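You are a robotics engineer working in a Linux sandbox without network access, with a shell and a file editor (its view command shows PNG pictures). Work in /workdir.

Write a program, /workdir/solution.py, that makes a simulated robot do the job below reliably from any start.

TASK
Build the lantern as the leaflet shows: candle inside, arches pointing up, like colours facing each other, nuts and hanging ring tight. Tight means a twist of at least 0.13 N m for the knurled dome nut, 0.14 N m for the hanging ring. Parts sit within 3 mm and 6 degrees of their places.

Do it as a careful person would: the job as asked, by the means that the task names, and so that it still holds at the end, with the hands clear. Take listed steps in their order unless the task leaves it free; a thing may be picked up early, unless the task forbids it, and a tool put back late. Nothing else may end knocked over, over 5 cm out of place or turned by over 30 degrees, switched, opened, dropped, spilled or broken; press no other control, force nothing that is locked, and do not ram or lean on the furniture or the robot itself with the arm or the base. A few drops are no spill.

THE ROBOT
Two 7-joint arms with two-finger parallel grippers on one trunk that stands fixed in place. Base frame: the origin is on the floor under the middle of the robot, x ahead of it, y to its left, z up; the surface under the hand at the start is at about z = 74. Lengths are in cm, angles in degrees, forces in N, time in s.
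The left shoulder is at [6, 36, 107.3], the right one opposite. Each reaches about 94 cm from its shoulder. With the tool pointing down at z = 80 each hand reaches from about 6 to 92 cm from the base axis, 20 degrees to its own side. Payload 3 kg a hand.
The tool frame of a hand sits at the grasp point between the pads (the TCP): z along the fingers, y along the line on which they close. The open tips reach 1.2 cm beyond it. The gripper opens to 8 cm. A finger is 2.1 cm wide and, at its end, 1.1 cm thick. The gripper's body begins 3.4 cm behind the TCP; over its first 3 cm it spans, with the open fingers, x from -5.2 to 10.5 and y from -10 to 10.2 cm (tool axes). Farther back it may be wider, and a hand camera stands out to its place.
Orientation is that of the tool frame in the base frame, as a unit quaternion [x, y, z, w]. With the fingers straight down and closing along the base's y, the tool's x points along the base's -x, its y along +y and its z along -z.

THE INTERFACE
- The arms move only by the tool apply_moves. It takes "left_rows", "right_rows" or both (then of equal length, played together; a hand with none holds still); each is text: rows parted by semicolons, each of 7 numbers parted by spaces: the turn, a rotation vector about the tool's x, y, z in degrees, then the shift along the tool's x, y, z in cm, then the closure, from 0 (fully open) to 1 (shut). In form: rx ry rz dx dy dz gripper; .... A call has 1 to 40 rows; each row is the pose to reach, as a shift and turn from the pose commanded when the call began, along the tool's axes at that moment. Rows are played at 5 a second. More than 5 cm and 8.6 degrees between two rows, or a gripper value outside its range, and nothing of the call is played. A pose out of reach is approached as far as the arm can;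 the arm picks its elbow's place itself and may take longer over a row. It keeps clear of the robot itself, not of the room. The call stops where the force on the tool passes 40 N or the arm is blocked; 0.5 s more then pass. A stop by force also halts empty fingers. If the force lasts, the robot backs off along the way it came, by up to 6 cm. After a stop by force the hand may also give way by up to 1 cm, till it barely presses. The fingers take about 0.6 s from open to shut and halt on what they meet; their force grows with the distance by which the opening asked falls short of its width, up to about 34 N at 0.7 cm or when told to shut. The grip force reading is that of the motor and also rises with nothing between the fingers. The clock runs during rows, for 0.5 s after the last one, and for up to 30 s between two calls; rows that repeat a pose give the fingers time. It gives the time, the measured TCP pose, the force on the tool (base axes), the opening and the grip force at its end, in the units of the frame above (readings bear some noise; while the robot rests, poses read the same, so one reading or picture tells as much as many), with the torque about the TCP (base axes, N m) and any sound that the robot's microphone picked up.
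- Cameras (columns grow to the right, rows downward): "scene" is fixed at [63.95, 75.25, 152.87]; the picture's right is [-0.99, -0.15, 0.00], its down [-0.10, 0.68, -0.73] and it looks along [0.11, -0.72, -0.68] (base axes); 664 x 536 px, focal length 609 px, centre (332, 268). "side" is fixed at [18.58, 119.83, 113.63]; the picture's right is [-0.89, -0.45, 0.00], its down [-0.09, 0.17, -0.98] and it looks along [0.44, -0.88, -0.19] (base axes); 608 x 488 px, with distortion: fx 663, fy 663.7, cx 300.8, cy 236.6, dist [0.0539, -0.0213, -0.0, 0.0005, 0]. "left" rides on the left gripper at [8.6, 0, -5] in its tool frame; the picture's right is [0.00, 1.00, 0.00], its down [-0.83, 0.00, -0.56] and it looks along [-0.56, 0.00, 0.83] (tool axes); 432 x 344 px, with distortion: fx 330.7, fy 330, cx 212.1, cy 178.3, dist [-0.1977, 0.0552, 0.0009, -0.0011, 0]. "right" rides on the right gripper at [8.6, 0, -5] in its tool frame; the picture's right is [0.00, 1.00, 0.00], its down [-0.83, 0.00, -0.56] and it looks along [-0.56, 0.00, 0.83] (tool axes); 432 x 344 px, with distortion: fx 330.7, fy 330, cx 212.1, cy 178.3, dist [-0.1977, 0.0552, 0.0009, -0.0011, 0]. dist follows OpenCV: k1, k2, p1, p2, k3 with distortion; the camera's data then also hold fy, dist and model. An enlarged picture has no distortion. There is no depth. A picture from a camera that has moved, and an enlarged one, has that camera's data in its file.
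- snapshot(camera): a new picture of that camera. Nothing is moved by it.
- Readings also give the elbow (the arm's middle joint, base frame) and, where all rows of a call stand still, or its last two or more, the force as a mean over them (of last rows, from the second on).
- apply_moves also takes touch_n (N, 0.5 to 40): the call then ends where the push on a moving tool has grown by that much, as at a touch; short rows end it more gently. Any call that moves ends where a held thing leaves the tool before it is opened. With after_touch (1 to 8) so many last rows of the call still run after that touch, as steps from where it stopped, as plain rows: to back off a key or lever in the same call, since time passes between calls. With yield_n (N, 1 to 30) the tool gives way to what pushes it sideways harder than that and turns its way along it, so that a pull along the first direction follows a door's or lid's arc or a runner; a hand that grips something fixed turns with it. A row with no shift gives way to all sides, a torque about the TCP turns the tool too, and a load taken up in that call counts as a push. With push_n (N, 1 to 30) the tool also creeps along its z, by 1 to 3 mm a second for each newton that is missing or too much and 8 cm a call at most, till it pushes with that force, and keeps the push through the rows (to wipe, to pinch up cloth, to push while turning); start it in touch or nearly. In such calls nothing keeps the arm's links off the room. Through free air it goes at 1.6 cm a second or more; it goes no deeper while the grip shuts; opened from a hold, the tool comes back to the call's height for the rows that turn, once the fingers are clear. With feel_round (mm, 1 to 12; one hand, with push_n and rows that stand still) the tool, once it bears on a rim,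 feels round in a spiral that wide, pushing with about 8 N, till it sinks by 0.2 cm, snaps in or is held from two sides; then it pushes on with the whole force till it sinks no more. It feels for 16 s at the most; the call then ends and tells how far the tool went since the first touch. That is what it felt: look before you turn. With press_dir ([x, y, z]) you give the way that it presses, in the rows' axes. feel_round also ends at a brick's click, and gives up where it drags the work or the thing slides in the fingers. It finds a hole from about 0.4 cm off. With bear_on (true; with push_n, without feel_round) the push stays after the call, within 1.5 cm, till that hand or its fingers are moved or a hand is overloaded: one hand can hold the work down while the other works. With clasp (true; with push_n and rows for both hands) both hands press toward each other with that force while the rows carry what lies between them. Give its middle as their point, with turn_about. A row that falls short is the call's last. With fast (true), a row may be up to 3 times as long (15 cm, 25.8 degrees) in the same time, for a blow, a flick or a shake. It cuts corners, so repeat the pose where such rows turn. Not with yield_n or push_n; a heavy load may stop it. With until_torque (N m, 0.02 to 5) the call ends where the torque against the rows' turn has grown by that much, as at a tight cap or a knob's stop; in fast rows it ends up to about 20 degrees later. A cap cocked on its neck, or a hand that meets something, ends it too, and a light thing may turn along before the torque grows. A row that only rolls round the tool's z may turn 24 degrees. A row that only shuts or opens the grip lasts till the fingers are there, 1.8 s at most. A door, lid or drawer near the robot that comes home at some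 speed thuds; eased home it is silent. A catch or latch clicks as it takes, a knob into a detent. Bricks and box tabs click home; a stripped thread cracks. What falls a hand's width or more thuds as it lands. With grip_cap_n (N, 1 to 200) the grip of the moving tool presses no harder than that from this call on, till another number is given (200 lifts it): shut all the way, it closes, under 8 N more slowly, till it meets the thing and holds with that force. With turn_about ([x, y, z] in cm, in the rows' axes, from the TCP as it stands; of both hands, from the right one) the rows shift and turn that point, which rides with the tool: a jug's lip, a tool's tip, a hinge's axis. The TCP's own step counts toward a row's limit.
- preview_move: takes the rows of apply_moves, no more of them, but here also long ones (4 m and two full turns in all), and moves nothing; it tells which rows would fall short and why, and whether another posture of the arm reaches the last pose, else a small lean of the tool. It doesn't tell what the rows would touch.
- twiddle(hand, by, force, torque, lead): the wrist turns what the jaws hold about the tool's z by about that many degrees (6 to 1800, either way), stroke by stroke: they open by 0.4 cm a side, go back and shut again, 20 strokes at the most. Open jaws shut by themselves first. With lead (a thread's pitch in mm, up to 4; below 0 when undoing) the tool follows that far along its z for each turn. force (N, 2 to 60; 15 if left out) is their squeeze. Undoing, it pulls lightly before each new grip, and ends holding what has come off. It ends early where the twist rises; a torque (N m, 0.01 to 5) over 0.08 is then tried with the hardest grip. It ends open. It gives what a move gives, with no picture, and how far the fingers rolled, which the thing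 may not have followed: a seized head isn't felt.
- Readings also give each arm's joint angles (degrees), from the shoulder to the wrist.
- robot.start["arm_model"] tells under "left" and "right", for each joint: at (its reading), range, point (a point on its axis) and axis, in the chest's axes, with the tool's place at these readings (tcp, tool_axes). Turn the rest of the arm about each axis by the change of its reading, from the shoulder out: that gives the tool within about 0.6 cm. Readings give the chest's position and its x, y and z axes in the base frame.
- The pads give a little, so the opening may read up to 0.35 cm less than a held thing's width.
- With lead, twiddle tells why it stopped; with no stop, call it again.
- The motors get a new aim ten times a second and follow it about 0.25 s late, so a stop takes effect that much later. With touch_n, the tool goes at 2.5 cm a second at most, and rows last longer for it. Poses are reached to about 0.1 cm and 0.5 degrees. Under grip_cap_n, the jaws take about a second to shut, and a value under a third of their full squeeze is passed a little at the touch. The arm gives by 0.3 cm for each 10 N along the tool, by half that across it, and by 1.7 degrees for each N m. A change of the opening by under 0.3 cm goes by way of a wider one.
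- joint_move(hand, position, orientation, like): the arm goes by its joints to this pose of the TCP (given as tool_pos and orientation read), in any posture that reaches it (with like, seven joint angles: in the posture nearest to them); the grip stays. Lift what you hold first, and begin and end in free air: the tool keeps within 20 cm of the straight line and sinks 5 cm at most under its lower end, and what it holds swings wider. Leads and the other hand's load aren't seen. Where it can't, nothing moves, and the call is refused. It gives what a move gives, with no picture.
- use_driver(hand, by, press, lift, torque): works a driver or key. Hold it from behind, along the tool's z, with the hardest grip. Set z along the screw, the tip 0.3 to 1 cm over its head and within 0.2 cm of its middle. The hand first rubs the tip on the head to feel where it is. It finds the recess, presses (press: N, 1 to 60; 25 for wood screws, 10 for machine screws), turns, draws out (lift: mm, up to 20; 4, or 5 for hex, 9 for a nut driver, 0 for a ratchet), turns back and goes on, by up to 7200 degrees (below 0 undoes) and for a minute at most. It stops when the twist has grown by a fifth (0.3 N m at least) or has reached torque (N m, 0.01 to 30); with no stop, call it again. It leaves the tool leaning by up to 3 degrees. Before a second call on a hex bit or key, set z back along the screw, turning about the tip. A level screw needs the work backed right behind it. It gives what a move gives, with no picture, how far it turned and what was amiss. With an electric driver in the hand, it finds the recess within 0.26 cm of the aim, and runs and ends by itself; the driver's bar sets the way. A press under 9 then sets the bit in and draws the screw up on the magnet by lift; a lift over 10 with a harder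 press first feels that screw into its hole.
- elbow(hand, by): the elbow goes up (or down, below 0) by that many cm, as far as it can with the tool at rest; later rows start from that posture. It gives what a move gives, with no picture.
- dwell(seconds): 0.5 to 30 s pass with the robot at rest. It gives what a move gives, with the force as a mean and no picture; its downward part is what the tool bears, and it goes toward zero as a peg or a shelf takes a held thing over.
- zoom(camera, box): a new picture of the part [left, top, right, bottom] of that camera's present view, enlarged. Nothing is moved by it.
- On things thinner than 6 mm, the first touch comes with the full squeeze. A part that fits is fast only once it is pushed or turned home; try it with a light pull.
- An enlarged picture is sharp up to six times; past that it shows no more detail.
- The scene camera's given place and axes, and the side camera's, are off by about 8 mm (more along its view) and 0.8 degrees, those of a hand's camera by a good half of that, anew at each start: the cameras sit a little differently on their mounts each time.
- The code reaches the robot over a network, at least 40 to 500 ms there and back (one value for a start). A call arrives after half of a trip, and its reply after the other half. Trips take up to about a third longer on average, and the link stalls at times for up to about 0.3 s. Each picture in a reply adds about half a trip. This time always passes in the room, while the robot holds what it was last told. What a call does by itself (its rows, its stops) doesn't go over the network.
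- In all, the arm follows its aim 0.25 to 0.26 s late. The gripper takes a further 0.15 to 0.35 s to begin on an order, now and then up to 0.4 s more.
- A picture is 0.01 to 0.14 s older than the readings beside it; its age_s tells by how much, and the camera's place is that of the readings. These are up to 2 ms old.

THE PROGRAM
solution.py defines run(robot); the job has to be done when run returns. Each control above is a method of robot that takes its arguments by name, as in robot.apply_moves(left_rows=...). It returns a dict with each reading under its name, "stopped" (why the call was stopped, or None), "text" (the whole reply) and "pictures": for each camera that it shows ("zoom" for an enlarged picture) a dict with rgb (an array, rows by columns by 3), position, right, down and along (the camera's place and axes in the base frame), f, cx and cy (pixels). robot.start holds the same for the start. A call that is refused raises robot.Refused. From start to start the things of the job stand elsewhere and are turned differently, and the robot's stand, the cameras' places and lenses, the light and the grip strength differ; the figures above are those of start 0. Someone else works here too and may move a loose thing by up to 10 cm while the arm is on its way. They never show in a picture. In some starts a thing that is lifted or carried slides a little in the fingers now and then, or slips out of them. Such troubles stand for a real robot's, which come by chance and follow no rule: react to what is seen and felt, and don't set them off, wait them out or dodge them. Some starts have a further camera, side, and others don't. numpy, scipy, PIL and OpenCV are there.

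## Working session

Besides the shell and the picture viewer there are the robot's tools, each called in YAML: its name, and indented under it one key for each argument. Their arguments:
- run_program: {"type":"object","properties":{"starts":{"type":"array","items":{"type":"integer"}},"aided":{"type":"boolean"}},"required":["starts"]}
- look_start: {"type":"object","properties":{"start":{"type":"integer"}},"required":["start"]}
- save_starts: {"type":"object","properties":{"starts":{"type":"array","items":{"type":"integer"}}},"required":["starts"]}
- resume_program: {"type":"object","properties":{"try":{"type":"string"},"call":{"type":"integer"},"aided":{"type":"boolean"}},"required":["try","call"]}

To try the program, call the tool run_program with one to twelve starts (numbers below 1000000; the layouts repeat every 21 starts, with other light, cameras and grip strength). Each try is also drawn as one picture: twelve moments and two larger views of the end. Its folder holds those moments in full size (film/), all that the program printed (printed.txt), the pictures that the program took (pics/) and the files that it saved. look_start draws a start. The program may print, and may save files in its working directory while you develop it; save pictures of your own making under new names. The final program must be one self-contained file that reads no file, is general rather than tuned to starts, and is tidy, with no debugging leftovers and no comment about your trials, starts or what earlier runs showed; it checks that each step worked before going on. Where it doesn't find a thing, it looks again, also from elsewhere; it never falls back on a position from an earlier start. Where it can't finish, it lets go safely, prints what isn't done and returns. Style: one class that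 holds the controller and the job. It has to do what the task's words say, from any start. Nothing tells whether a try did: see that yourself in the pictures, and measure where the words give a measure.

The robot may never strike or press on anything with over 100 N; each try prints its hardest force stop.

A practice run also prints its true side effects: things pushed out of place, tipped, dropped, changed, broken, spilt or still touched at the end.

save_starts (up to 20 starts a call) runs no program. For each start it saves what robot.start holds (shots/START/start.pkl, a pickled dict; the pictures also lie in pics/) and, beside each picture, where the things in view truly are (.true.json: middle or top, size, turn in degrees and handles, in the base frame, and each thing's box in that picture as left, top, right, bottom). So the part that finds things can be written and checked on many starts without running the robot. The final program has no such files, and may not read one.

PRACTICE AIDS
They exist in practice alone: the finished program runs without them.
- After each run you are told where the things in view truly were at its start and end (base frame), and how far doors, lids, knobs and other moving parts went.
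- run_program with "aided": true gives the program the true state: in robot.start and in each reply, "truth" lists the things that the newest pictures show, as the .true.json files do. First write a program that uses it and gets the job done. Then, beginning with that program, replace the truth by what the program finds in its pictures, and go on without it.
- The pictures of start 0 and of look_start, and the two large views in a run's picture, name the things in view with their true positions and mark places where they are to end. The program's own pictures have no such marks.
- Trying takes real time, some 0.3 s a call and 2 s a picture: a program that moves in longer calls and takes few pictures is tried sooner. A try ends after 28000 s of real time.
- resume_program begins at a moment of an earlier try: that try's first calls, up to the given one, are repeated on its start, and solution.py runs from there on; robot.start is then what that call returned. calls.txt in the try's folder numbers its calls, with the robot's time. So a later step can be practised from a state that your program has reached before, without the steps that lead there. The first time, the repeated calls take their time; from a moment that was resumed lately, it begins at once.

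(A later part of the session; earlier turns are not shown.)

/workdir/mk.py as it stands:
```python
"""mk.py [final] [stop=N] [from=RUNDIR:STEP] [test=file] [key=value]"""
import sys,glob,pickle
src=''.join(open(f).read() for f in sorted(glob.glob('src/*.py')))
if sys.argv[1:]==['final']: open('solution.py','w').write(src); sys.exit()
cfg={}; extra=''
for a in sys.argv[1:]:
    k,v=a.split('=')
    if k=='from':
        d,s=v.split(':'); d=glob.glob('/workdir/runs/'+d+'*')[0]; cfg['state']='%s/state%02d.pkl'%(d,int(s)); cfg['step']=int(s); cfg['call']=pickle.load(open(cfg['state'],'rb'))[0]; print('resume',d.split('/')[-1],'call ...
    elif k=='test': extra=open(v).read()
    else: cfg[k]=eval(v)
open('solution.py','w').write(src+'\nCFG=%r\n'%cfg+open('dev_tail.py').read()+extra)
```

run_program:
  starts: [12,13,19,2]
  aided: true

```text
start 12: the program ran to its end; ended at 2273 s after 1051 calls; force stops 0; side effects: none; picture: runs/032_start12/film.png
truly, at the start (base frame, cm): lantern base middle [76.3, -0.4, 80.6], turned -58.0 degrees; grooved pillar middle [80.0, -16.7, 80.6], turned -70.0 degrees; grooved pillar middle [81.8, -21.6, 80.6], turned -70.0 degrees; grooved pillar middle [83.5, -26.5, 80.6], turned -70.0 degrees; grooved pillar middle [85.3, -31.4, 80.6], turned -70.0 degrees; red glazed panel middle [84.4, 34.0, 80.0], turned -35.0 degrees; green glazed panel middle [78.9, 26.2, 80.0], turned -35.0 degrees; red glazed panel middle [81.7, 30.1, 80.0], turned -35.0 degrees; green glazed panel middle [76.1, 22.3, 80.0], turned -35.0 degrees; candle cup middle [61.8, 14.6, 75.0], turned -102.0 degrees; candle middle [76.0, 14.2, 76.5], turned -96.0 degrees; lantern roof middle [63.8, -30.1, 76.5], turned -105.0 degrees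; knurled dome nut middle [58.1, -2.6, 75.0], turned -79.0 degrees; knurled dome nut middle [62.1, -12.2, 75.0], turned -58.0 degrees; knurled dome nut middle [73.1, -15.0, 75.0], turned -113.0 degrees; knurled dome nut middle [58.6, -7.7, 75.0], turned -119.0 degrees
truly, at the end (base frame, cm): lantern base middle [63.2, -2.7, 80.6], turned -59.0 degrees; grooved pillar middle [61.7, -8.5, 80.8], turned -150.0 degrees; grooved pillar middle [64.7, 3.0, 80.8], turned -149.0 degrees; grooved pillar middle [68.9, -4.2, 80.8], turned -60.0 degrees; grooved pillar middle [57.4, -1.3, 80.8], turned -149.0 degrees; red glazed panel middle [66.8, -0.6, 80.8], turned -59.0 degrees; green glazed panel middle [65.4, -6.3, 80.8], turned -149.0 degrees; red glazed panel middle [59.6, -4.9, 80.8], turned -60.0 degrees; green glazed panel middle [61.1, 0.9, 80.8], turned -150.0 degrees; candle cup middle [63.3, -2.8, 76.6], turned -161.0 degrees; candle middle [63.4, -2.8, 78.5], turned 159.0 degrees; lantern roof middle [63.1, -2.7, 88.6], turned -59.0 degrees; knurled dome nut middle [61.7, -8.5, 87.5], turned -108.0 degrees; knurled dome nut middle [68.9, -4.2, 87.5], turned 140.0 degrees; knurled dome nut middle [57.4, -1.3, 87.5], turned 69.0 degrees; knurled dome nut middle [64.6, 3.0, 87.5], turned -104.0 degrees
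Trouble: the pillar was dropped for a test.
Trouble: the panel met something on its way down.
The lantern is built.

start 13: the program ran to its end; ended at 2144 s after 1004 calls; force stops 0; side effects: none; picture: runs/032_start13/film.png
truly, at the start (base frame, cm): lantern base middle [70.5, 0.0, 80.6], turned -81.0 degrees; grooved pillar middle [82.6, -19.8, 80.6], turned -85.0 degrees; grooved pillar middle [83.1, -25.0, 80.6], turned -85.0 degrees; grooved pillar middle [83.6, -30.1, 80.6], turned -85.0 degrees; grooved pillar middle [84.1, -35.3, 80.6], turned -85.0 degrees; red glazed panel middle [79.3, 38.4, 80.0], turned 25.0 degrees; green glazed panel middle [83.3, 29.7, 80.0], turned 25.0 degrees; red glazed panel middle [81.3, 34.1, 80.0], turned 25.0 degrees; green glazed panel middle [85.3, 25.3, 80.0], turned 25.0 degrees; candle cup middle [66.9, 17.5, 75.0], turned -64.0 degrees; candle middle [81.3, 0.6, 76.5], turned -120.0 degrees; lantern roof middle [67.7, -30.1, 76.5], turned -110.0 degrees; knurled dome nut middle [72.3, -17.7, 75.0], turned -129.0 degrees; knurled dome nut middle [65.0, -10.7, 75.0], turned -105.0 degrees; knurled dome nut middle [76.5, -10.3, 75.0], turned -113.0 degrees; knurled dome nut middle [60.1, -13.9, 75.0], turned -111.0 degrees
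truly, at the end (base frame, cm): lantern base middle [65.7, 1.2, 80.6], turned -96.0 degrees; grooved pillar middle [62.0, 5.9, 80.8], turned -96.0 degrees; grooved pillar middle [61.1, -2.5, 80.8], turned -96.0 degrees; grooved pillar middle [70.3, 4.9, 80.8], turned -96.0 degrees; grooved pillar middle [69.5, -3.4, 80.8], turned -6.0 degrees; red glazed panel middle [69.9, 0.8, 80.8], turned -96.0 degrees; green glazed panel middle [65.2, -2.9, 80.8], turned -6.0 degrees; red glazed panel middle [61.6, 1.7, 80.8], turned -96.0 degrees; green glazed panel middle [66.2, 5.4, 80.8], turned 174.0 degrees; candle cup middle [65.8, 1.3, 76.6], turned -100.0 degrees; candle middle [65.7, 1.2, 78.5], turned -35.0 degrees; lantern roof middle [65.8, 1.2, 88.6], turned -96.0 degrees; knurled dome nut middle [69.5, -3.4, 87.5], turned 77.0 degrees; knurled dome nut middle [70.4, 5.0, 87.5], turned 176.0 degrees; knurled dome nut middle [61.1, -2.5, 87.5], turned 168.0 degrees; knurled dome nut middle [62.0, 5.9, 87.5], turned -68.0 degrees
Trouble: the pillar was dropped for a test.
Trouble: the panel does not go in.
Trouble: the roof slipped out of the fingers.
Trouble: the nut slipped out of the fingers.
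Trouble: the nut does not find its thread.
The lantern is built.

start 19: the program ran to its end; ended at 2314 s after 1070 calls; force stops 0; side effects: none; picture: runs/032_start19/film.png
truly, at the start (base frame, cm): lantern base middle [75.3, 2.7, 80.6], turned -84.0 degrees; grooved pillar middle [83.9, -12.0, 80.6], turned -105.0 degrees; grooved pillar middle [82.6, -17.0, 80.6], turned -105.0 degrees; grooved pillar middle [81.2, -22.1, 80.6], turned -105.0 degrees; grooved pillar middle [79.8, -27.1, 80.6], turned -105.0 degrees; red glazed panel middle [84.4, 37.7, 80.0], turned 0.0 degrees; green glazed panel middle [84.4, 28.1, 80.0], turned 0.0 degrees; red glazed panel middle [84.4, 32.9, 80.0], turned 0.0 degrees; green glazed panel middle [84.5, 23.3, 80.0], turned 0.0 degrees; candle cup middle [61.5, 13.5, 75.0], turned -69.0 degrees; candle middle [83.9, 13.4, 76.5], turned -119.0 degrees; lantern roof middle [67.0, -34.5, 76.5], turned -109.0 degrees; knurled dome nut middle [62.5, -6.6, 75.0], turned -118.0 degrees; knurled dome nut middle [72.5, -13.2, 75.0], turned -104.0 degrees; knurled dome nut middle [62.0, 0.5, 75.0], turned -127.0 degrees; knurled dome nut middle [70.5, -22.5, 75.0], turned -57.0 degrees
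truly, at the end (base frame, cm): lantern base middle [63.2, -9.9, 80.6], turned -115.0 degrees; grooved pillar middle [61.2, -4.3, 80.8], turned -116.0 degrees; grooved pillar middle [65.2, -15.5, 80.8], turned -116.0 degrees; grooved pillar middle [68.8, -7.9, 80.8], turned -115.0 degrees; grooved pillar middle [57.6, -11.9, 80.8], turned -115.0 degrees; red glazed panel middle [67.1, -11.6, 80.8], turned -115.0 degrees; green glazed panel middle [61.4, -13.7, 80.8], turned 155.0 degrees; red glazed panel middle [59.4, -8.1, 80.8], turned -115.0 degrees; green glazed panel middle [65.0, -6.1, 80.8], turned 155.0 degrees; candle cup middle [63.2, -9.9, 76.6], turned -97.0 degrees; candle middle [63.3, -9.8, 78.5], turned 71.0 degrees; lantern roof middle [63.2, -9.9, 88.6], turned -116.0 degrees; knurled dome nut middle [65.2, -15.5, 87.5], turned -118.0 degrees; knurled dome nut middle [61.2, -4.3, 87.5], turned 3.0 degrees; knurled dome nut middle [57.6, -11.9, 87.5], turned 142.0 degrees; knurled dome nut middle [68.8, -7.9, 87.5], turned 17.0 degrees
Trouble: the nut was not gripped.
Trouble: the pillar was dropped for a test.
Trouble: the panel was dropped for a test.
The lantern is built.

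start 2: the program ran to its end; ended at 2181 s after 1013 calls; force stops 0; side effects: none; picture: runs/032_start2/film.png
truly, at the start (base frame, cm): lantern base middle [70.5, -0.7, 80.6], turned -102.0 degrees; grooved pillar middle [83.7, -20.3, 80.6], turned -65.0 degrees; grooved pillar middle [85.9, -25.0, 80.6], turned -65.0 degrees; grooved pillar middle [88.2, -29.7, 80.6], turned -65.0 degrees; grooved pillar middle [90.4, -34.4, 80.6], turned -65.0 degrees; red glazed panel middle [68.1, 37.5, 80.0], turned 33.0 degrees; green glazed panel middle [73.2, 29.4, 80.0], turned 33.0 degrees; red glazed panel middle [70.6, 33.4, 80.0], turned 33.0 degrees; green glazed panel middle [75.8, 25.3, 80.0], turned 33.0 degrees; candle cup middle [67.7, 14.0, 75.0], turned -85.0 degrees; candle middle [74.7, 16.9, 76.5], turned -64.0 degrees; lantern roof middle [66.5, -29.3, 76.5], turned -76.0 degrees; knurled dome nut middle [60.9, -4.7, 75.0], turned -107.0 degrees; knurled dome nut middle [59.1, -11.4, 75.0], turned -119.0 degrees; knurled dome nut middle [63.6, -14.3, 75.0], turned -59.0 degrees; knurled dome nut middle [60.9, -18.6, 75.0], turned -106.0 degrees
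truly, at the end (base frame, cm): lantern base middle [65.7, 0.7, 80.6], turned -102.0 degrees; grooved pillar middle [69.0, -4.3, 80.8], turned -12.0 degrees; grooved pillar middle [70.7, 3.9, 80.8], turned -11.0 degrees; grooved pillar middle [62.4, 5.6, 80.8], turned -102.0 degrees; grooved pillar middle [60.7, -2.6, 80.8], turned -10.0 degrees; red glazed panel middle [66.5, 4.8, 80.8], turned -12.0 degrees; green glazed panel middle [69.9, -0.1, 80.8], turned -102.0 degrees; red glazed panel middle [64.9, -3.4, 80.8], turned -11.0 degrees; green glazed panel middle [61.6, 1.5, 80.8], turned -102.0 degrees; candle cup middle [65.8, 0.7, 76.6], turned -95.0 degrees; candle middle [65.8, 0.6, 78.5], turned 120.0 degrees; lantern roof middle [65.6, 0.7, 88.6], turned -102.0 degrees; knurled dome nut middle [62.4, 5.6, 87.5], turned -90.0 degrees; knurled dome nut middle [68.9, -4.3, 87.5], turned -156.0 degrees; knurled dome nut middle [60.7, -2.6, 87.5], turned -111.0 degrees; knurled dome nut middle [70.6, 3.9, 87.5], turned -154.0 degrees
Trouble: the pillar was dropped for a test.
Trouble: the panel was dropped for a test.
Trouble: the roof slipped out of the fingers.
Trouble: the nut was not gripped.
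The lantern is built.
```

```bash
cd /workdir; for s in 12 13 19 2; do echo "== $s"; grep -n "!!\|CHAOS\|recognised\|shown\|feel_way\|blocked\|hand_over\|located.*tilt=[1-9]" runs/032_start$s/log.txt | cut -c1-190; done
```

```text
== 12
123: 331  700       CHAOS drop pillar [ 85.16 -31.4   83.55 -70.33   0.2    0.07]
124: 331  700       !! rise the pillar was dropped for a test
126: 337  711    ~ recognised pillar [ 85.35 -31.35  75.41 -69.11   0.     0.  ] seen 0.65 true d=[-0.05  0.05] z=75.4 dyaw=-1 tilt=0 {'name': 'grooved pillar', 'centre': [85.3, -31.3, 80.6]
144: 360  763    feel_way_in r
262: 532 1062       CHAOS offset [ 0.91  0.   -9.06  0.   -0.04  0.  ]
265: 537 1070     !! hover the panel met something on its way down
268: 542 1083   ~ shown panel [-0.09  0.01 -9.   -0.   -0.05  0.01] seen 0.70 true d=[0. 0.] z=97.0 dyaw=0 tilt=0
== 13
111: 238  466       CHAOS drop pillar [ 82.98 -24.95  86.21 -84.81  -0.05  -0.4 ]
112: 238  466       !! rise the pillar was dropped for a test
114: 244  478    ~ recognised pillar [ 83.09 -24.99  75.4  -83.6    0.     0.  ] seen 0.72 true d=[ 0.01 -0.01] z=75.4 dyaw=-0 tilt=0 {'name': 'grooved pillar', 'centre': [83.1, -25.0, 80.6]
197: 404  748       CHAOS offset [-0.53  0.   -9.02  0.    0.25  0.  ]
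201: 415  764    feel_way_in l
204: 417  778    !! slide_in the panel does not go in
206: 422  791   ~ shown panel [-0.04 -0.   -8.9   0.    0.03 -0.01] seen 0.72 true d=[0.1  0.03] z=97.0 dyaw=0 tilt=0
251: 491  912    feel_way_in l
272: 520  974       !! rise the roof slipped out of the fingers
274: 527  987    ~ recognised roof [ 67.96 -29.98  74.14  64.81   0.     0.  ] seen 0.94 true d=[ 0.04 -0.02] z=74.0 dyaw=0 tilt=0 {'name': 'lantern roof', 'centre': [68.0, -30.0, 76.5], 'si
345: 645 1264       !! rise the nut slipped out of the fingers
347: 652 1277    ~ recognised nut [ 71.11 -17.37  73.99  90.     0.     0.  ] seen 0.63 true d=[-0.21  0.17] z=73.6 dyaw=132 tilt=86 {'name': 'knurled dome nut', 'centre': [70.9, -17.2, 74.9
358: 679 1333    !! start_thread the nut does not find its thread
456: 821 1692       located nut [ 71.51 -17.88  74.88 404.04  56.66 -61.63] true d=[ 0.07 -0.05] z=73.6 dyaw=178 tilt=86
459: 825 1702        located nut [ 71.49 -17.84  74.92 404.04  57.26 -61.93] true d=[ 0.09 -0.09] z=73.6 dyaw=178 tilt=86
== 19
33:  86  209      !! pick the nut was not gripped
35:  93  223    ~ recognised nut [56.07 -4.22 74.   90.    0.    0.  ] seen 0.77 true d=[0.03 0.02] z=74.0 dyaw=143 tilt=0 {'name': 'knurled dome nut', 'centre': [56.1, -4.2, 75.0], 'size': 
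141: 360  765       CHAOS drop pillar [ 83.85 -11.93  88.99  75.05  -0.04  -0.14]
142: 360  765       !! rise the pillar was dropped for a test
144: 367  780    ~ recognised pillar [ 83.87 -12.05  75.41  73.86   0.     0.  ] seen 0.68 true d=[ 0.03 -0.05] z=75.4 dyaw=0 tilt=0 {'name': 'grooved pillar', 'centre': [83.9, -12.1, 80.6],
242: 536 1086       CHAOS drop panel [84.24 37.72 86.1   0.34 -0.23 -0.23]
243: 536 1086       !! rise the panel was dropped for a test
245: 542 1097    ~ recognised panel [83.73 37.72 74.81  0.53  0.    0.  ] seen 0.71 true d=[-0.03 -0.02] z=74.8 dyaw=-1 tilt=0 {'name': 'red glazed panel', 'centre': [83.7, 37.7, 80.0], 'siz
== 2
108: 290  516      CHAOS drop pillar [ 76.64 -12.07  88.85 -35.12  -0.47  -0.66]
109: 290  516      !! travel the pillar was dropped for a test
111: 296  529    ~ recognised pillar [ 77.79 -13.13  73.99 140.64   0.     0.  ] seen 0.62 true d=[0.01 0.03] z=74.0 dyaw=-1 tilt=0 {'name': 'grooved pillar', 'centre': [77.8, -13.1, 79.2], 
201: 450  789       CHAOS drop panel [75.79 25.35 88.72 32.41 -0.4   0.08]
202: 450  789       !! rise the panel was dropped for a test
204: 456  799    ~ recognised panel [ 77.1   26.21  74.41 211.71   0.     0.  ] seen 0.52 true d=[ 0.   -0.01] z=74.8 dyaw=0 tilt=0 {'name': 'green glazed panel', 'centre': [77.1, 26.2, 80.0
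205: 463  845    ~ recognised panel [ 63.5   33.63  74.94 478.9  -77.   -48.45] seen 0.44 true d=[ 5.3 -7. ] z=74.8 dyaw=-87 tilt=0 {'name': 'green glazed panel', 'centre': [73.2, 29.4, 80.0
206: 470  890    ~ recognised panel [ 61.76   3.55  75.63 264.78 -90.33   8.04] seen 0.44 true d=[-0.44  2.11] z=75.6 dyaw=-90 tilt=0 {'name': 'red glazed panel', 'centre': [66.5, 5.2, 80.8]
207: 477  936    ~ recognised panel [ 77.06  26.18  74.76 391.85   0.     0.  ] seen 0.68 true d=[0.04 0.02] z=74.8 dyaw=0 tilt=0 {'name': 'green glazed panel', 'centre': [77.1, 26.2, 80.0],
258: 572 1122       !! rise the roof slipped out of the fingers
260: 579 1135    ~ recognised roof [ 66.65 -29.25  74.09  14.62   0.     0.  ] seen 0.92 true d=[-0.05  0.05] z=74.0 dyaw=0 tilt=0 {'name': 'lantern roof', 'centre': [66.6, -29.2, 76.5], 'si
286: 642 1240    feel_way_in r
333: 704 1409      !! pick the nut was not gripped
335: 710 1421    ~ recognised nut [ 56.32 -23.59  74.01  90.     0.     0.  ] seen 0.63 true d=[ 0.08 -0.01] z=74.0 dyaw=172 tilt=0 {'name': 'knurled dome nut', 'centre': [56.4, -23.6, 75.0]
```

View /workdir/runs/032_start19/film.png

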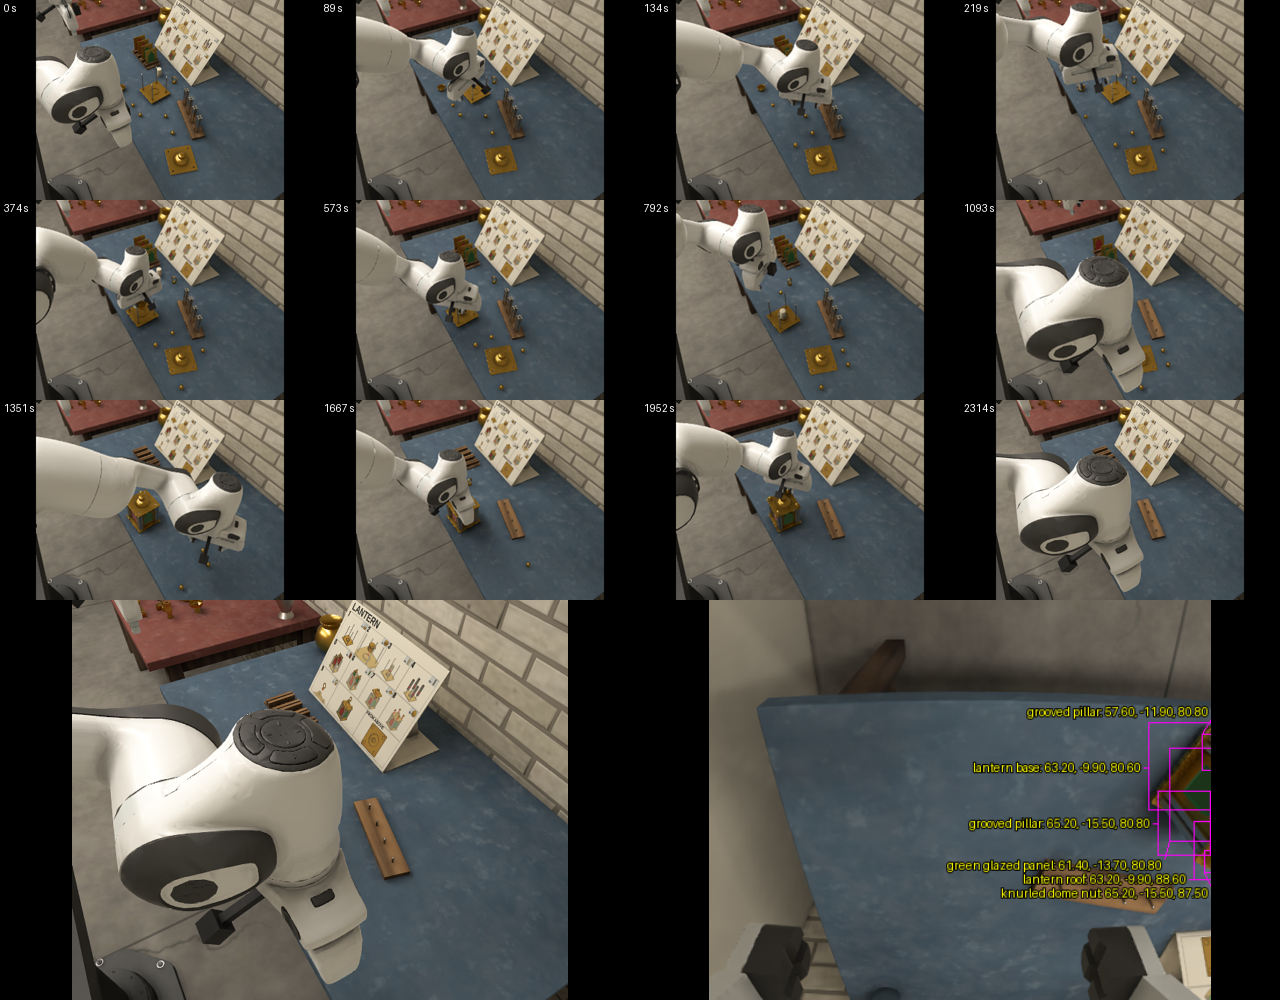

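```bash
cd /workdir; sed -n '338,366p;448,475p' runs/032_start13/log.txt | cut -c1-210; ls runs/032_start13/o06[4-9]* runs/032_start13/k06*
```

```text
 630 1235  == step 14 done True cpu 4
 630 1235  fit_nut r
 634 1243       ~ nut [ 72.22 -17.68  74.11   0.  ] moved [ 0.02 -0.08  0.  ] seen 0.77 true d=[ 0.08 -0.02] z=74.0 dyaw=-129 tilt=0
 634 1243       located nut [ 72.22 -17.68  74.     0.     0.     0.  ] true d=[ 0.08 -0.02] z=74.0 dyaw=-129 tilt=0
 634 1243      grip r nut view
 644 1262       gripped True [ 72.17 -17.67  75.44  60.16  -0.26  -0.02] w 1.71 26.4 offset [ -0.     0.    -1.45 -60.    -0.    -0.  ]
 645 1264       . r [ 72.09 -17.78  94.16] F [-0.9, -1.3, 0.1] T 0.02 w 0.0 {} heard: thud
 645 1264       !! rise the nut slipped out of the fingers
 646 1265   hunt r nut
 652 1277    ~ recognised nut [ 71.11 -17.37  73.99  90.     0.     0.  ] seen 0.63 true d=[-0.21  0.17] z=73.6 dyaw=132 tilt=86 {'name': 'knurled dome nut', 'centre': [70.9, -17.2, 74.9], 'size': [1.8, 1.8, 2.
 652 1277  fit_nut r
 656 1290      ~ base [66.06  1.42 74.13  6.29] moved [-0.02 -0.01  0.1 ] seen 0.88 true d=[ 0.04 -0.02] z=74.0 dyaw=-0 tilt=0
 660 1297       ~ nut [ 76.43 -10.25  74.08   0.  ] moved [ 0.03 -0.05  0.  ] seen 0.87 true d=[ 0.07 -0.05] z=74.0 dyaw=-113 tilt=0
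 660 1297       located nut [ 76.43 -10.25  74.     0.     0.     0.  ] true d=[ 0.07 -0.05] z=74.0 dyaw=-113 tilt=0
 660 1297      grip r nut view
 670 1316       gripped True [ 76.44 -10.27  75.42  90.16  -0.24  -0.08] w 1.66 25.5 offset [  0.     0.    -1.45 -90.    -0.    -0.  ]
 673 1321     ~ held nut [  0.03  -0.    -1.5  -90.16   0.08  -0.  ] moved [ 0.01 -0.   -0.08  0.    0.  ] seen 0.93 true d=[-0.02 -0.03] z=92.7 dyaw=-113 tilt=0
 676 1325     hover tool [62.33 -3.23 88.8  51.29 -0.05 -0.06] foot miss [ 0.   -0.01  0.47] [-0.05  0.01]
 677 1329    . r [62.39 -3.35 88.55] F [0.2, 0.8, -0.5] T 0.02 w 1.66 {'touch_n': 2.5} stopped in row 15 (right hand): the force on the tool changed by as much as was asked; the commanded pose now lies on the r
 679 1333     PULL nut False
 679 1333    !! start_thread the nut does not find its thread
 680 1334  fit_nut r
 684 1340     ~ base [66.    1.31 74.16  6.62] moved [-0.06 -0.11  0.32] seen 0.91 true d=[-0.   -0.01] z=74.0 dyaw=0 tilt=0
 686 1343     ~ held nut [  0.02   0.    -1.46 -90.16   0.08  -0.  ] moved [-0.    0.    0.04  0.    0.  ] seen 0.74 true d=[-0.01  0.  ] z=92.8 dyaw=-114 tilt=1
 689 1348     hover tool [62.3  -3.36 88.76 51.62 -0.05 -0.06] foot miss [-0.01  0.    0.47] [-0.11 -0.14]
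 690 1352    . r [62.29 -3.37 88.39] F [-0.3, -0.9, 0.0] T 0.04 w 1.66 {'touch_n': 2.5} stopped in row 18 (right hand): the force on the tool changed by as much as was asked; the commanded pose now lies on the 
 692 1355    . r [62.28 -3.36 88.39] F [0.1, 0.9, -1.2] T -0.01 w 1.66 {'touch_n': 2.5} stopped in row 3 (right hand): the force on the tool changed by as much as was asked; the commanded pose now lies on the r
 693 1356     PULL nut True
 694 1360    turn True [62.24 -3.36 88.32  1.15] w 1.64 10.5 F [0.3, 0.1, 0.2] T -0.03 | [62.3, -3.4, 87.9] 70.0 [86.9, 88.9] | [66.0, 1.3, 80.6] -84.0
 809 1674    turn True [70.03  5.49 87.92 83.51] w 2.56 0.2 F [0.4, 0.4, 0.1] T -0.02 | [70.1, 5.5, 87.5] -175.0 [86.5, 88.4] | [66.1, 1.2, 80.6] -88.0
 811 1677    . r [69.97  5.44 87.84] F [1.2, 0.2, 0.6] T 0.14 w 1.68 {'until_torque': 0.22} stopped in row 4 (right hand): the torque grew by the amount asked; the commanded pose is now the measured one
 811 1677    turn False [69.97  5.44 87.84 62.93] w 1.68 26.0 F [1.2, 0.2, 0.6] T 0.14 | [70.0, 5.6, 87.5] -175.0 [86.5, 88.4] | [66.0, 1.2, 80.6] -88.0
 817 1685     ~ base [65.98  1.25 74.16  2.09] moved [-0.06  0.19 -1.3 ] seen 0.79 true d=[ 0.02 -0.05] z=74.0 dyaw=-0 tilt=0
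 817 1685    ~ nut [69.96  5.61 86.52 47.09] moved [-0.06  0.01  0.  ] seen 0.90 true d=[ 0.04 -0.01] z=86.5 dyaw=137 tilt=0
 817 1685  == step 16 done True cpu 4
 817 1685  fit_nut r
 821 1692       ~ nut [ 71.   -17.33  73.91  90.  ] moved [-0.11  0.04  0.  ] seen 0.62 true d=[-0.1   0.13] z=73.6 dyaw=132 tilt=86
 821 1692       located nut [ 71.51 -17.88  74.88 404.04  56.66 -61.63] true d=[ 0.07 -0.05] z=73.6 dyaw=178 tilt=86
 821 1692     relocate r nut [65.98  1.25 74.    2.09  0.    0.  ]
 825 1702        ~ nut [ 70.8  -17.11  74.11 404.04] moved [-0.04  0.04  0.  ] seen 0.57 true d=[ 0.1  -0.09] z=73.6 dyaw=178 tilt=86
 825 1702        located nut [ 71.49 -17.84  74.92 404.04  57.26 -61.93] true d=[ 0.09 -0.09] z=73.6 dyaw=178 tilt=86
 825 1702       grip r nut view
 839 1728        . r [ 70.68 -16.93  75.54] F [-0.5, -0.5, 1.2] T 0.01 w 3.41 {'touch_n': 2} stopped in row 14 (right hand): the force on the tool changed by as much as was asked; the commanded pose now lies on
 841 1731        gripped True [ 70.61 -16.86  75.62 -47.15  16.6  -17.95] w 1.66 25.7 offset [  0.91  -0.04  -1.19 451.2   59.89  -0.1 ]
 842 1733      set_aside r [[ 70.7  -17.83  74.24 240.   -17.32  10.  ] [ 71.34 -18.    74.24  90.    20.     0.  ] [ 71.3  -17.83  74.24 120.    17.32  10.  ] [ 71.17 -17.7   74.24 150.    10.    17.32]]
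 845 1748        hover tool [ 70.63 -17.82  75.74 150.05  34.53 -19.98] foot miss [-0.13  0.04  1.18] [-17.25  10.3 ]
 846 1751       . r [ 70.61 -17.84  76.03] F [-1.0, 0.2, -0.7] T 0.0 w 1.62 {'touch_n': 2.5} stopped in row 12 (right hand): the force on the tool changed by as much as was asked; the commanded pose now lies on
 848 1754        let go nut [ 70.69 -17.84  74.53 600.96 -17.35  10.33]
 852 1764       ~ nut [ 70.59 -17.82  74.1  600.96] moved [-0.09  0.02  0.  ] seen 0.81 true d=[0.11 0.02] z=74.0 dyaw=157 tilt=0
 852 1764       located nut [ 70.59 -17.82  74.   600.96   0.     0.  ] true d=[0.11 0.02] z=74.0 dyaw=157 tilt=0
 852 1764      grip r nut view
 864 1786       gripped True [ 70.61 -17.9   75.44  61.34   0.06  -0.1 ] w 1.66 25.9 offset [  0.     0.    -1.45 540.    -0.    -0.  ]
 867 1791     ~ held nut [  0.06  -0.    -1.47 539.62   0.06  -0.  ] moved [ 0.   -0.   -0.03  0.    0.  ] seen 0.88 true d=[-0.04 -0.02] z=92.7 dyaw=157 tilt=1
 870 1796     hover tool [ 70.37  -2.83  88.77 137.09   0.04  -0.04] foot miss [-0.02  0.01  0.5 ] [ 0.09 -0.26]
 871 1799    . r [70.4  -2.85 88.44] F [-0.6, -1.5, -0.2] T -0.06 w 1.66 {'touch_n': 2.5} stopped in row 17 (right hand): the force on the tool changed by as much as was asked; the commanded pose now lies on th
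 873 1802    . r [70.38 -2.87 88.44] F [-1.0, -0.4, -0.3] T 0.0 w 1.66 {'touch_n': 2.5} stopped in row 4 (right hand): the force on the tool changed by as much as was asked; the commanded pose now lies on the r
 874 1803     PULL nut True
runs/032_start13/k0630_nut.pkl
runs/032_start13/k0652_huntnut.pkl
runs/032_start13/o0652_huntnut.jpg
```

```bash
cd /workdir; grep -h -o "Trouble.*" runs/02[2469]*/printed.txt runs/03*/printed.txt | sort | uniq -c | sort -rn | head -40; grep -H "not gripped\|not where it was\|has been moved\|not in its rack" runs/02[469]*/log.txt runs/03[02]*/log.txt | grep -v "030_start12.*ring" | cut -c1-110
```

```text
     14 Trouble: the panel cannot be brought within easy reach.
     13 Trouble: the panel met something on its way down.
     10 Trouble: there is no way to grip the panel.
     10 Trouble: the ring was not gripped.
     10 Trouble: the nut slipped out of the fingers.
     10 Trouble: the nut cannot be brought within easy reach.
      9 Trouble: the pillar cannot be brought within easy reach.
      8 Trouble: the pillar was dropped for a test.
      7 Trouble: the base is not to be found.
      6 Trouble: the panel slipped out of the fingers.
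      5 Trouble: the base is not where it was.
      4 Trouble: the rows must be a list of 1 to 40 entries.
      4 Trouble: the nut was not gripped.
      3 Trouble: there is no panel to be had.
      3 Trouble: the small parts cannot be laid out.
      3 Trouble: the ring was dropped for a test.
      3 Trouble: the panel was dropped for a test.
      3 Trouble: the panel is not in its place.
      3 Trouble: the panel does not go in.
      2 Trouble: the roof slipped out of the fingers.
      2 Trouble: the panel rack is not where it was.
      2 Trouble: the panel is not where it was.
      2 Trouble: the nut was dropped for a test.
      2 Trouble: the hand was stopped on its way.
      2 Trouble: the cup met something on its way down.
      2 Trouble: not all things are to be seen.
      1 Trouble: the ring slipped out of the fingers.
      1 Trouble: the ring does not find its thread.
      1 Trouble: the pillar slipped out of the fingers.
      1 Trouble: the nut met something on its way down.
      1 Trouble: the nut does not find its thread.
      1 Trouble: the fingers missed the cup.
      1 Trouble: the candle was not gripped.
      1 Trouble: the candle was dropped for a test.
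      1 Trouble: a pillar is not in its rack.
runs/024_start0/log.txt: 791 1808    !! measure_lantern the base is not where it was
runs/024_start0/log.txt: 832 1961    !! measure_lantern the base is not where it was
runs/024_start10/log.txt: 197  365     !! pick the nut was not gripped
runs/024_start10/log.txt: 757 1568    !! measure_lantern the base is not where it was
runs/024_start10/log.txt: 798 1714    !! measure_lantern the base is not where it was
runs/026_start9/log.txt: 906 1932    !! measure_lantern the base is not where it was
runs/029_start15/log.txt: 149  309      !! pick the candle was not gripped
runs/029_start15/log.txt: 509 1103      !! check_holder a pillar is not in its rack
runs/030_start12/log.txt:  44  107      !! pick the nut was not gripped
runs/032_start19/log.txt:  86  209      !! pick the nut was not gripped
runs/032_start2/log.txt: 704 1409      !! pick the nut was not gripped
```

```bash
cd /workdir; python3 mk.py stop=12 maxt=2400 "chaos={(74.3,2.0):{('pillar','r',2):9,('panel','r',3):12},(75.2,-2.9):{('panel','r',1):9,('pillar',3):9},(74.2,-0.8):{('pillar','r',4):11,('panel','r',4):10},(77.1,2.4):{('panel','r',2):8,('pillar','r',1):8}}"
```

```text
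(no output)
```

run_program:
  starts: [4,6,7,8]
  aided: true

```text
start 4: the program ran to its end; ended at 1642 s after 738 calls; force stops 0; side effects: none; picture: runs/033_start4/film.png
truly, at the start (base frame, cm): lantern base middle [74.3, 2.0, 80.6], turned -79.0 degrees; grooved pillar middle [84.5, -12.3, 80.6], turned -103.0 degrees; grooved pillar middle [83.4, -17.4, 80.6], turned -103.0 degrees; grooved pillar middle [82.2, -22.5, 80.6], turned -103.0 degrees; grooved pillar middle [81.1, -27.5, 80.6], turned -103.0 degrees; red glazed panel middle [75.1, 36.0, 80.0], turned 10.0 degrees; green glazed panel middle [76.8, 26.5, 80.0], turned 10.0 degrees; red glazed panel middle [75.9, 31.2, 80.0], turned 10.0 degrees; green glazed panel middle [77.6, 21.8, 80.0], turned 10.0 degrees; candle cup middle [58.6, 9.6, 75.0], turned -96.0 degrees; candle middle [74.7, 13.0, 76.5], turned -84.0 degrees; lantern roof middle [64.5, -31.3, 76.5], turned -89.0 degrees; knurled dome nut middle [58.6, -7.0, 75.0], turned -114.0 degrees; knurled dome nut middle [73.3, -21.9, 75.0], turned -65.0 degrees; knurled dome nut middle [72.5, -12.1, 75.0], turned -86.0 degrees; knurled dome nut middle [66.7, -10.2, 75.0], turned -64.0 degrees
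truly, at the end (base frame, cm): lantern base middle [66.9, -3.5, 80.6], turned -74.0 degrees; grooved pillar middle [61.7, -0.7, 80.8], turned -74.0 degrees; grooved pillar middle [64.1, -8.7, 80.8], turned 16.0 degrees; grooved pillar middle [72.1, -6.4, 80.8], turned -74.0 degrees; grooved pillar middle [69.8, 1.7, 80.8], turned -74.0 degrees; red glazed panel middle [71.0, -2.3, 80.8], turned -74.0 degrees; green glazed panel middle [68.1, -7.5, 80.8], turned -164.0 degrees; red glazed panel middle [62.9, -4.7, 80.8], turned -74.0 degrees; green glazed panel middle [65.8, 0.6, 80.8], turned -164.0 degrees; candle cup middle [66.9, -3.5, 76.6], turned -94.0 degrees; candle middle [67.0, -3.6, 78.5], turned 142.0 degrees; lantern roof middle [64.5, -31.3, 76.5], turned -89.0 degrees; knurled dome nut middle [60.9, -18.0, 75.0], turned 163.0 degrees; knurled dome nut middle [73.3, -21.9, 75.0], turned -65.0 degrees; knurled dome nut middle [67.0, -20.0, 75.0], turned -43.0 degrees; knurled dome nut middle [75.0, -36.0, 75.0], turned -155.0 degrees
Trouble: the ring slipped out of the fingers.
Trouble: the ring slipped out of the fingers.
Trouble: the pillar was dropped for a test.
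Trouble: the panel was dropped for a test.
stage end t=1642 calls 738

start 6: the program ran to its end; ended at 1527 s after 712 calls; force stops 0; side effects: none; picture: runs/033_start6/film.png
truly, at the start (base frame, cm): lantern base middle [75.2, -2.9, 80.6], turned -91.0 degrees; grooved pillar middle [78.9, -18.6, 80.6], turned -87.0 degrees; grooved pillar middle [79.1, -23.8, 80.6], turned -87.0 degrees; grooved pillar middle [79.4, -29.0, 80.6], turned -87.0 degrees; grooved pillar middle [79.6, -34.2, 80.6], turned -87.0 degrees; red glazed panel middle [83.1, 39.8, 80.0], turned -9.0 degrees; green glazed panel middle [81.6, 30.3, 80.0], turned -9.0 degrees; red glazed panel middle [82.4, 35.0, 80.0], turned -9.0 degrees; green glazed panel middle [80.9, 25.6, 80.0], turned -9.0 degrees; candle cup middle [59.0, 8.0, 75.0], turned -95.0 degrees; candle middle [77.4, 14.2, 76.5], turned -55.0 degrees; lantern roof middle [64.8, -29.4, 76.5], turned -93.0 degrees; knurled dome nut middle [62.8, -7.2, 75.0], turned -98.0 degrees; knurled dome nut middle [61.4, -12.8, 75.0], turned -73.0 degrees; knurled dome nut middle [62.5, -0.9, 75.0], turned -84.0 degrees; knurled dome nut middle [67.6, -14.5, 75.0], turned -76.0 degrees
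truly, at the end (base frame, cm): lantern base middle [67.2, -0.2, 80.6], turned -86.0 degrees; grooved pillar middle [62.7, 3.7, 80.8], turned -86.0 degrees; grooved pillar middle [63.3, -4.7, 80.8], turned -84.0 degrees; grooved pillar middle [71.1, 4.3, 80.8], turned -86.0 degrees; grooved pillar middle [71.7, -4.0, 80.8], turned 4.0 degrees; red glazed panel middle [71.4, 0.2, 80.8], turned -86.0 degrees; green glazed panel middle [67.6, -4.4, 80.8], turned 4.0 degrees; red glazed panel middle [62.9, -0.5, 80.8], turned -86.0 degrees; green glazed panel middle [66.9, 3.9, 80.8], turned 4.0 degrees; candle cup middle [67.2, -0.2, 76.6], turned -105.0 degrees; candle middle [67.1, -0.2, 78.5], turned -169.0 degrees; lantern roof middle [64.8, -29.4, 76.5], turned -93.0 degrees; knurled dome nut middle [62.9, -17.9, 75.0], turned -51.0 degrees; knurled dome nut middle [58.3, -20.8, 75.0], turned -76.0 degrees; knurled dome nut middle [59.7, 17.4, 74.9], turned -44.0 degrees; knurled dome nut middle [67.2, -40.0, 75.0], turned -154.0 degrees
Trouble: the nut was not gripped.
Trouble: the nut slipped out of the fingers.
Trouble: the pillar was dropped for a test.
Trouble: the panel was dropped for a test.
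Trouble: the panel slipped out of the fingers.
stage end t=1527 calls 712

start 7: the program ran to its end; ended at 901 s after 424 calls; force stops 0; side effects: lantern pillar3 on the floor; picture: runs/033_start7/film.png
truly, at the start (base frame, cm): lantern base middle [74.2, -0.8, 80.6], turned -107.0 degrees; grooved pillar middle [83.9, -15.4, 80.6], turned -78.0 degrees; grooved pillar middle [85.0, -20.4, 80.6], turned -78.0 degrees; grooved pillar middle [86.0, -25.5, 80.6], turned -78.0 degrees; grooved pillar middle [87.1, -30.6, 80.6], turned -78.0 degrees; red glazed panel middle [74.8, 38.1, 80.0], turned 2.0 degrees; green glazed panel middle [75.1, 28.5, 80.0], turned 2.0 degrees; red glazed panel middle [75.0, 33.3, 80.0], turned 2.0 degrees; green glazed panel middle [75.3, 23.7, 80.0], turned 2.0 degrees; candle cup middle [66.0, 18.4, 75.0], turned -82.0 degrees; candle middle [60.5, 11.7, 76.5], turned -106.0 degrees; lantern roof middle [67.3, -34.3, 76.5], turned -81.0 degrees; knurled dome nut middle [63.0, -0.1, 75.0], turned -67.0 degrees; knurled dome nut middle [63.0, -20.3, 75.0], turned -85.0 degrees; knurled dome nut middle [77.1, -11.2, 75.0], turned -96.0 degrees; knurled dome nut middle [72.3, -21.0, 75.0], turned -60.0 degrees
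truly, at the end (base frame, cm): lantern base middle [65.6, -1.1, 80.6], turned -112.0 degrees; grooved pillar middle [60.1, -3.4, 80.8], turned -22.0 degrees; grooved pillar middle [63.3, 4.4, 80.8], turned -22.0 degrees; grooved pillar middle [67.8, -6.6, 80.8], turned -22.0 degrees; grooved pillar middle [27.0, 28.6, 0.9], turned -33.0 degrees; red glazed panel middle [74.8, 38.1, 80.0], turned 2.0 degrees; green glazed panel middle [75.1, 28.5, 80.0], turned 2.0 degrees; red glazed panel middle [75.0, 33.3, 80.0], turned 2.0 degrees; green glazed panel middle [75.3, 23.7, 80.0], turned 2.0 degrees; candle cup middle [65.5, -1.0, 76.6], turned 151.0 degrees; candle middle [64.8, -0.3, 78.7], turned -130.0 degrees; lantern roof middle [67.3, -34.3, 76.5], turned -81.0 degrees; knurled dome nut middle [67.0, -24.0, 75.0], turned 179.0 degrees; knurled dome nut middle [63.0, -20.3, 75.0], turned -85.0 degrees; knurled dome nut middle [79.0, -37.9, 75.0], turned 14.0 degrees; knurled dome nut middle [72.3, -21.0, 75.0], turned -60.0 degrees
Trouble: the pillar was dropped for a test.
Trouble: the hand was stopped on its way.
Trouble: the hand was stopped on its way.
Trouble: the hand was stopped on its way.
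Trouble: the hand was stopped on its way.
Trouble: the hand was stopped on its way.
Trouble: the hand was stopped on its way.
Trouble: the hand was stopped on its way.
Trouble: the hand was stopped on its way.
Trouble: the pillar slipped out of the fingers.
Not done: fit a pillar, fit a red panel, fit a red panel, fit a green panel, fit a green panel, put the roof on, tighten a nut, tighten a nut, tighten a nut, tighten a nut, tighten the ring.

start 8: the program ran to its end; ended at 1186 s after 571 calls; force stops 0; side effects: none; picture: runs/033_start8/film.png
truly, at the start (base frame, cm): lantern base middle [77.1, 2.4, 80.6], turned -109.0 degrees; grooved pillar middle [80.9, -19.7, 80.6], turned -78.0 degrees; grooved pillar middle [81.9, -24.8, 80.6], turned -78.0 degrees; grooved pillar middle [83.0, -29.9, 80.6], turned -78.0 degrees; grooved pillar middle [84.1, -35.0, 80.6], turned -78.0 degrees; red glazed panel middle [84.8, 39.9, 80.0], turned -14.0 degrees; green glazed panel middle [82.5, 30.5, 80.0], turned -14.0 degrees; red glazed panel middle [83.7, 35.2, 80.0], turned -14.0 degrees; green glazed panel middle [81.4, 25.9, 80.0], turned -14.0 degrees; candle cup middle [62.4, 15.0, 75.0], turned -82.0 degrees; candle middle [66.2, 5.9, 76.5], turned -67.0 degrees; lantern roof middle [65.7, -32.9, 76.5], turned -102.0 degrees; knurled dome nut middle [57.8, -11.3, 75.0], turned -126.0 degrees; knurled dome nut middle [62.0, -9.0, 75.0], turned -80.0 degrees; knurled dome nut middle [73.5, -17.1, 75.0], turned -98.0 degrees; knurled dome nut middle [68.9, -11.0, 75.0], turned -125.0 degrees
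truly, at the end (base frame, cm): lantern base middle [66.3, 0.3, 80.6], turned -111.0 degrees; grooved pillar middle [60.9, -2.1, 80.8], turned -20.0 degrees; grooved pillar middle [63.8, 5.7, 80.8], turned -111.0 degrees; grooved pillar middle [68.8, -5.1, 80.8], turned -110.0 degrees; grooved pillar middle [71.7, 2.8, 80.8], turned -20.0 degrees; red glazed panel middle [67.7, 4.2, 80.8], turned -20.0 degrees; green glazed panel middle [70.2, -1.1, 80.8], turned -111.0 degrees; red glazed panel middle [64.8, -3.6, 80.8], turned -21.0 degrees; green glazed panel middle [62.4, 1.9, 80.8], turned -110.0 degrees; candle cup middle [66.3, 0.3, 76.6], turned -148.0 degrees; candle middle [66.2, 0.2, 78.5], turned -162.0 degrees; lantern roof middle [65.7, -32.9, 76.5], turned -102.0 degrees; knurled dome nut middle [61.1, 16.0, 75.0], turned -137.0 degrees; knurled dome nut middle [63.1, -16.0, 75.0], turned -76.0 degrees; knurled dome nut middle [61.1, -21.9, 75.0], turned 8.0 degrees; knurled dome nut middle [67.1, -20.0, 75.0], turned -168.0 degrees
Trouble: the pillar was dropped for a test.
Trouble: the panel was dropped for a test.
stage end t=1186 calls 571
```

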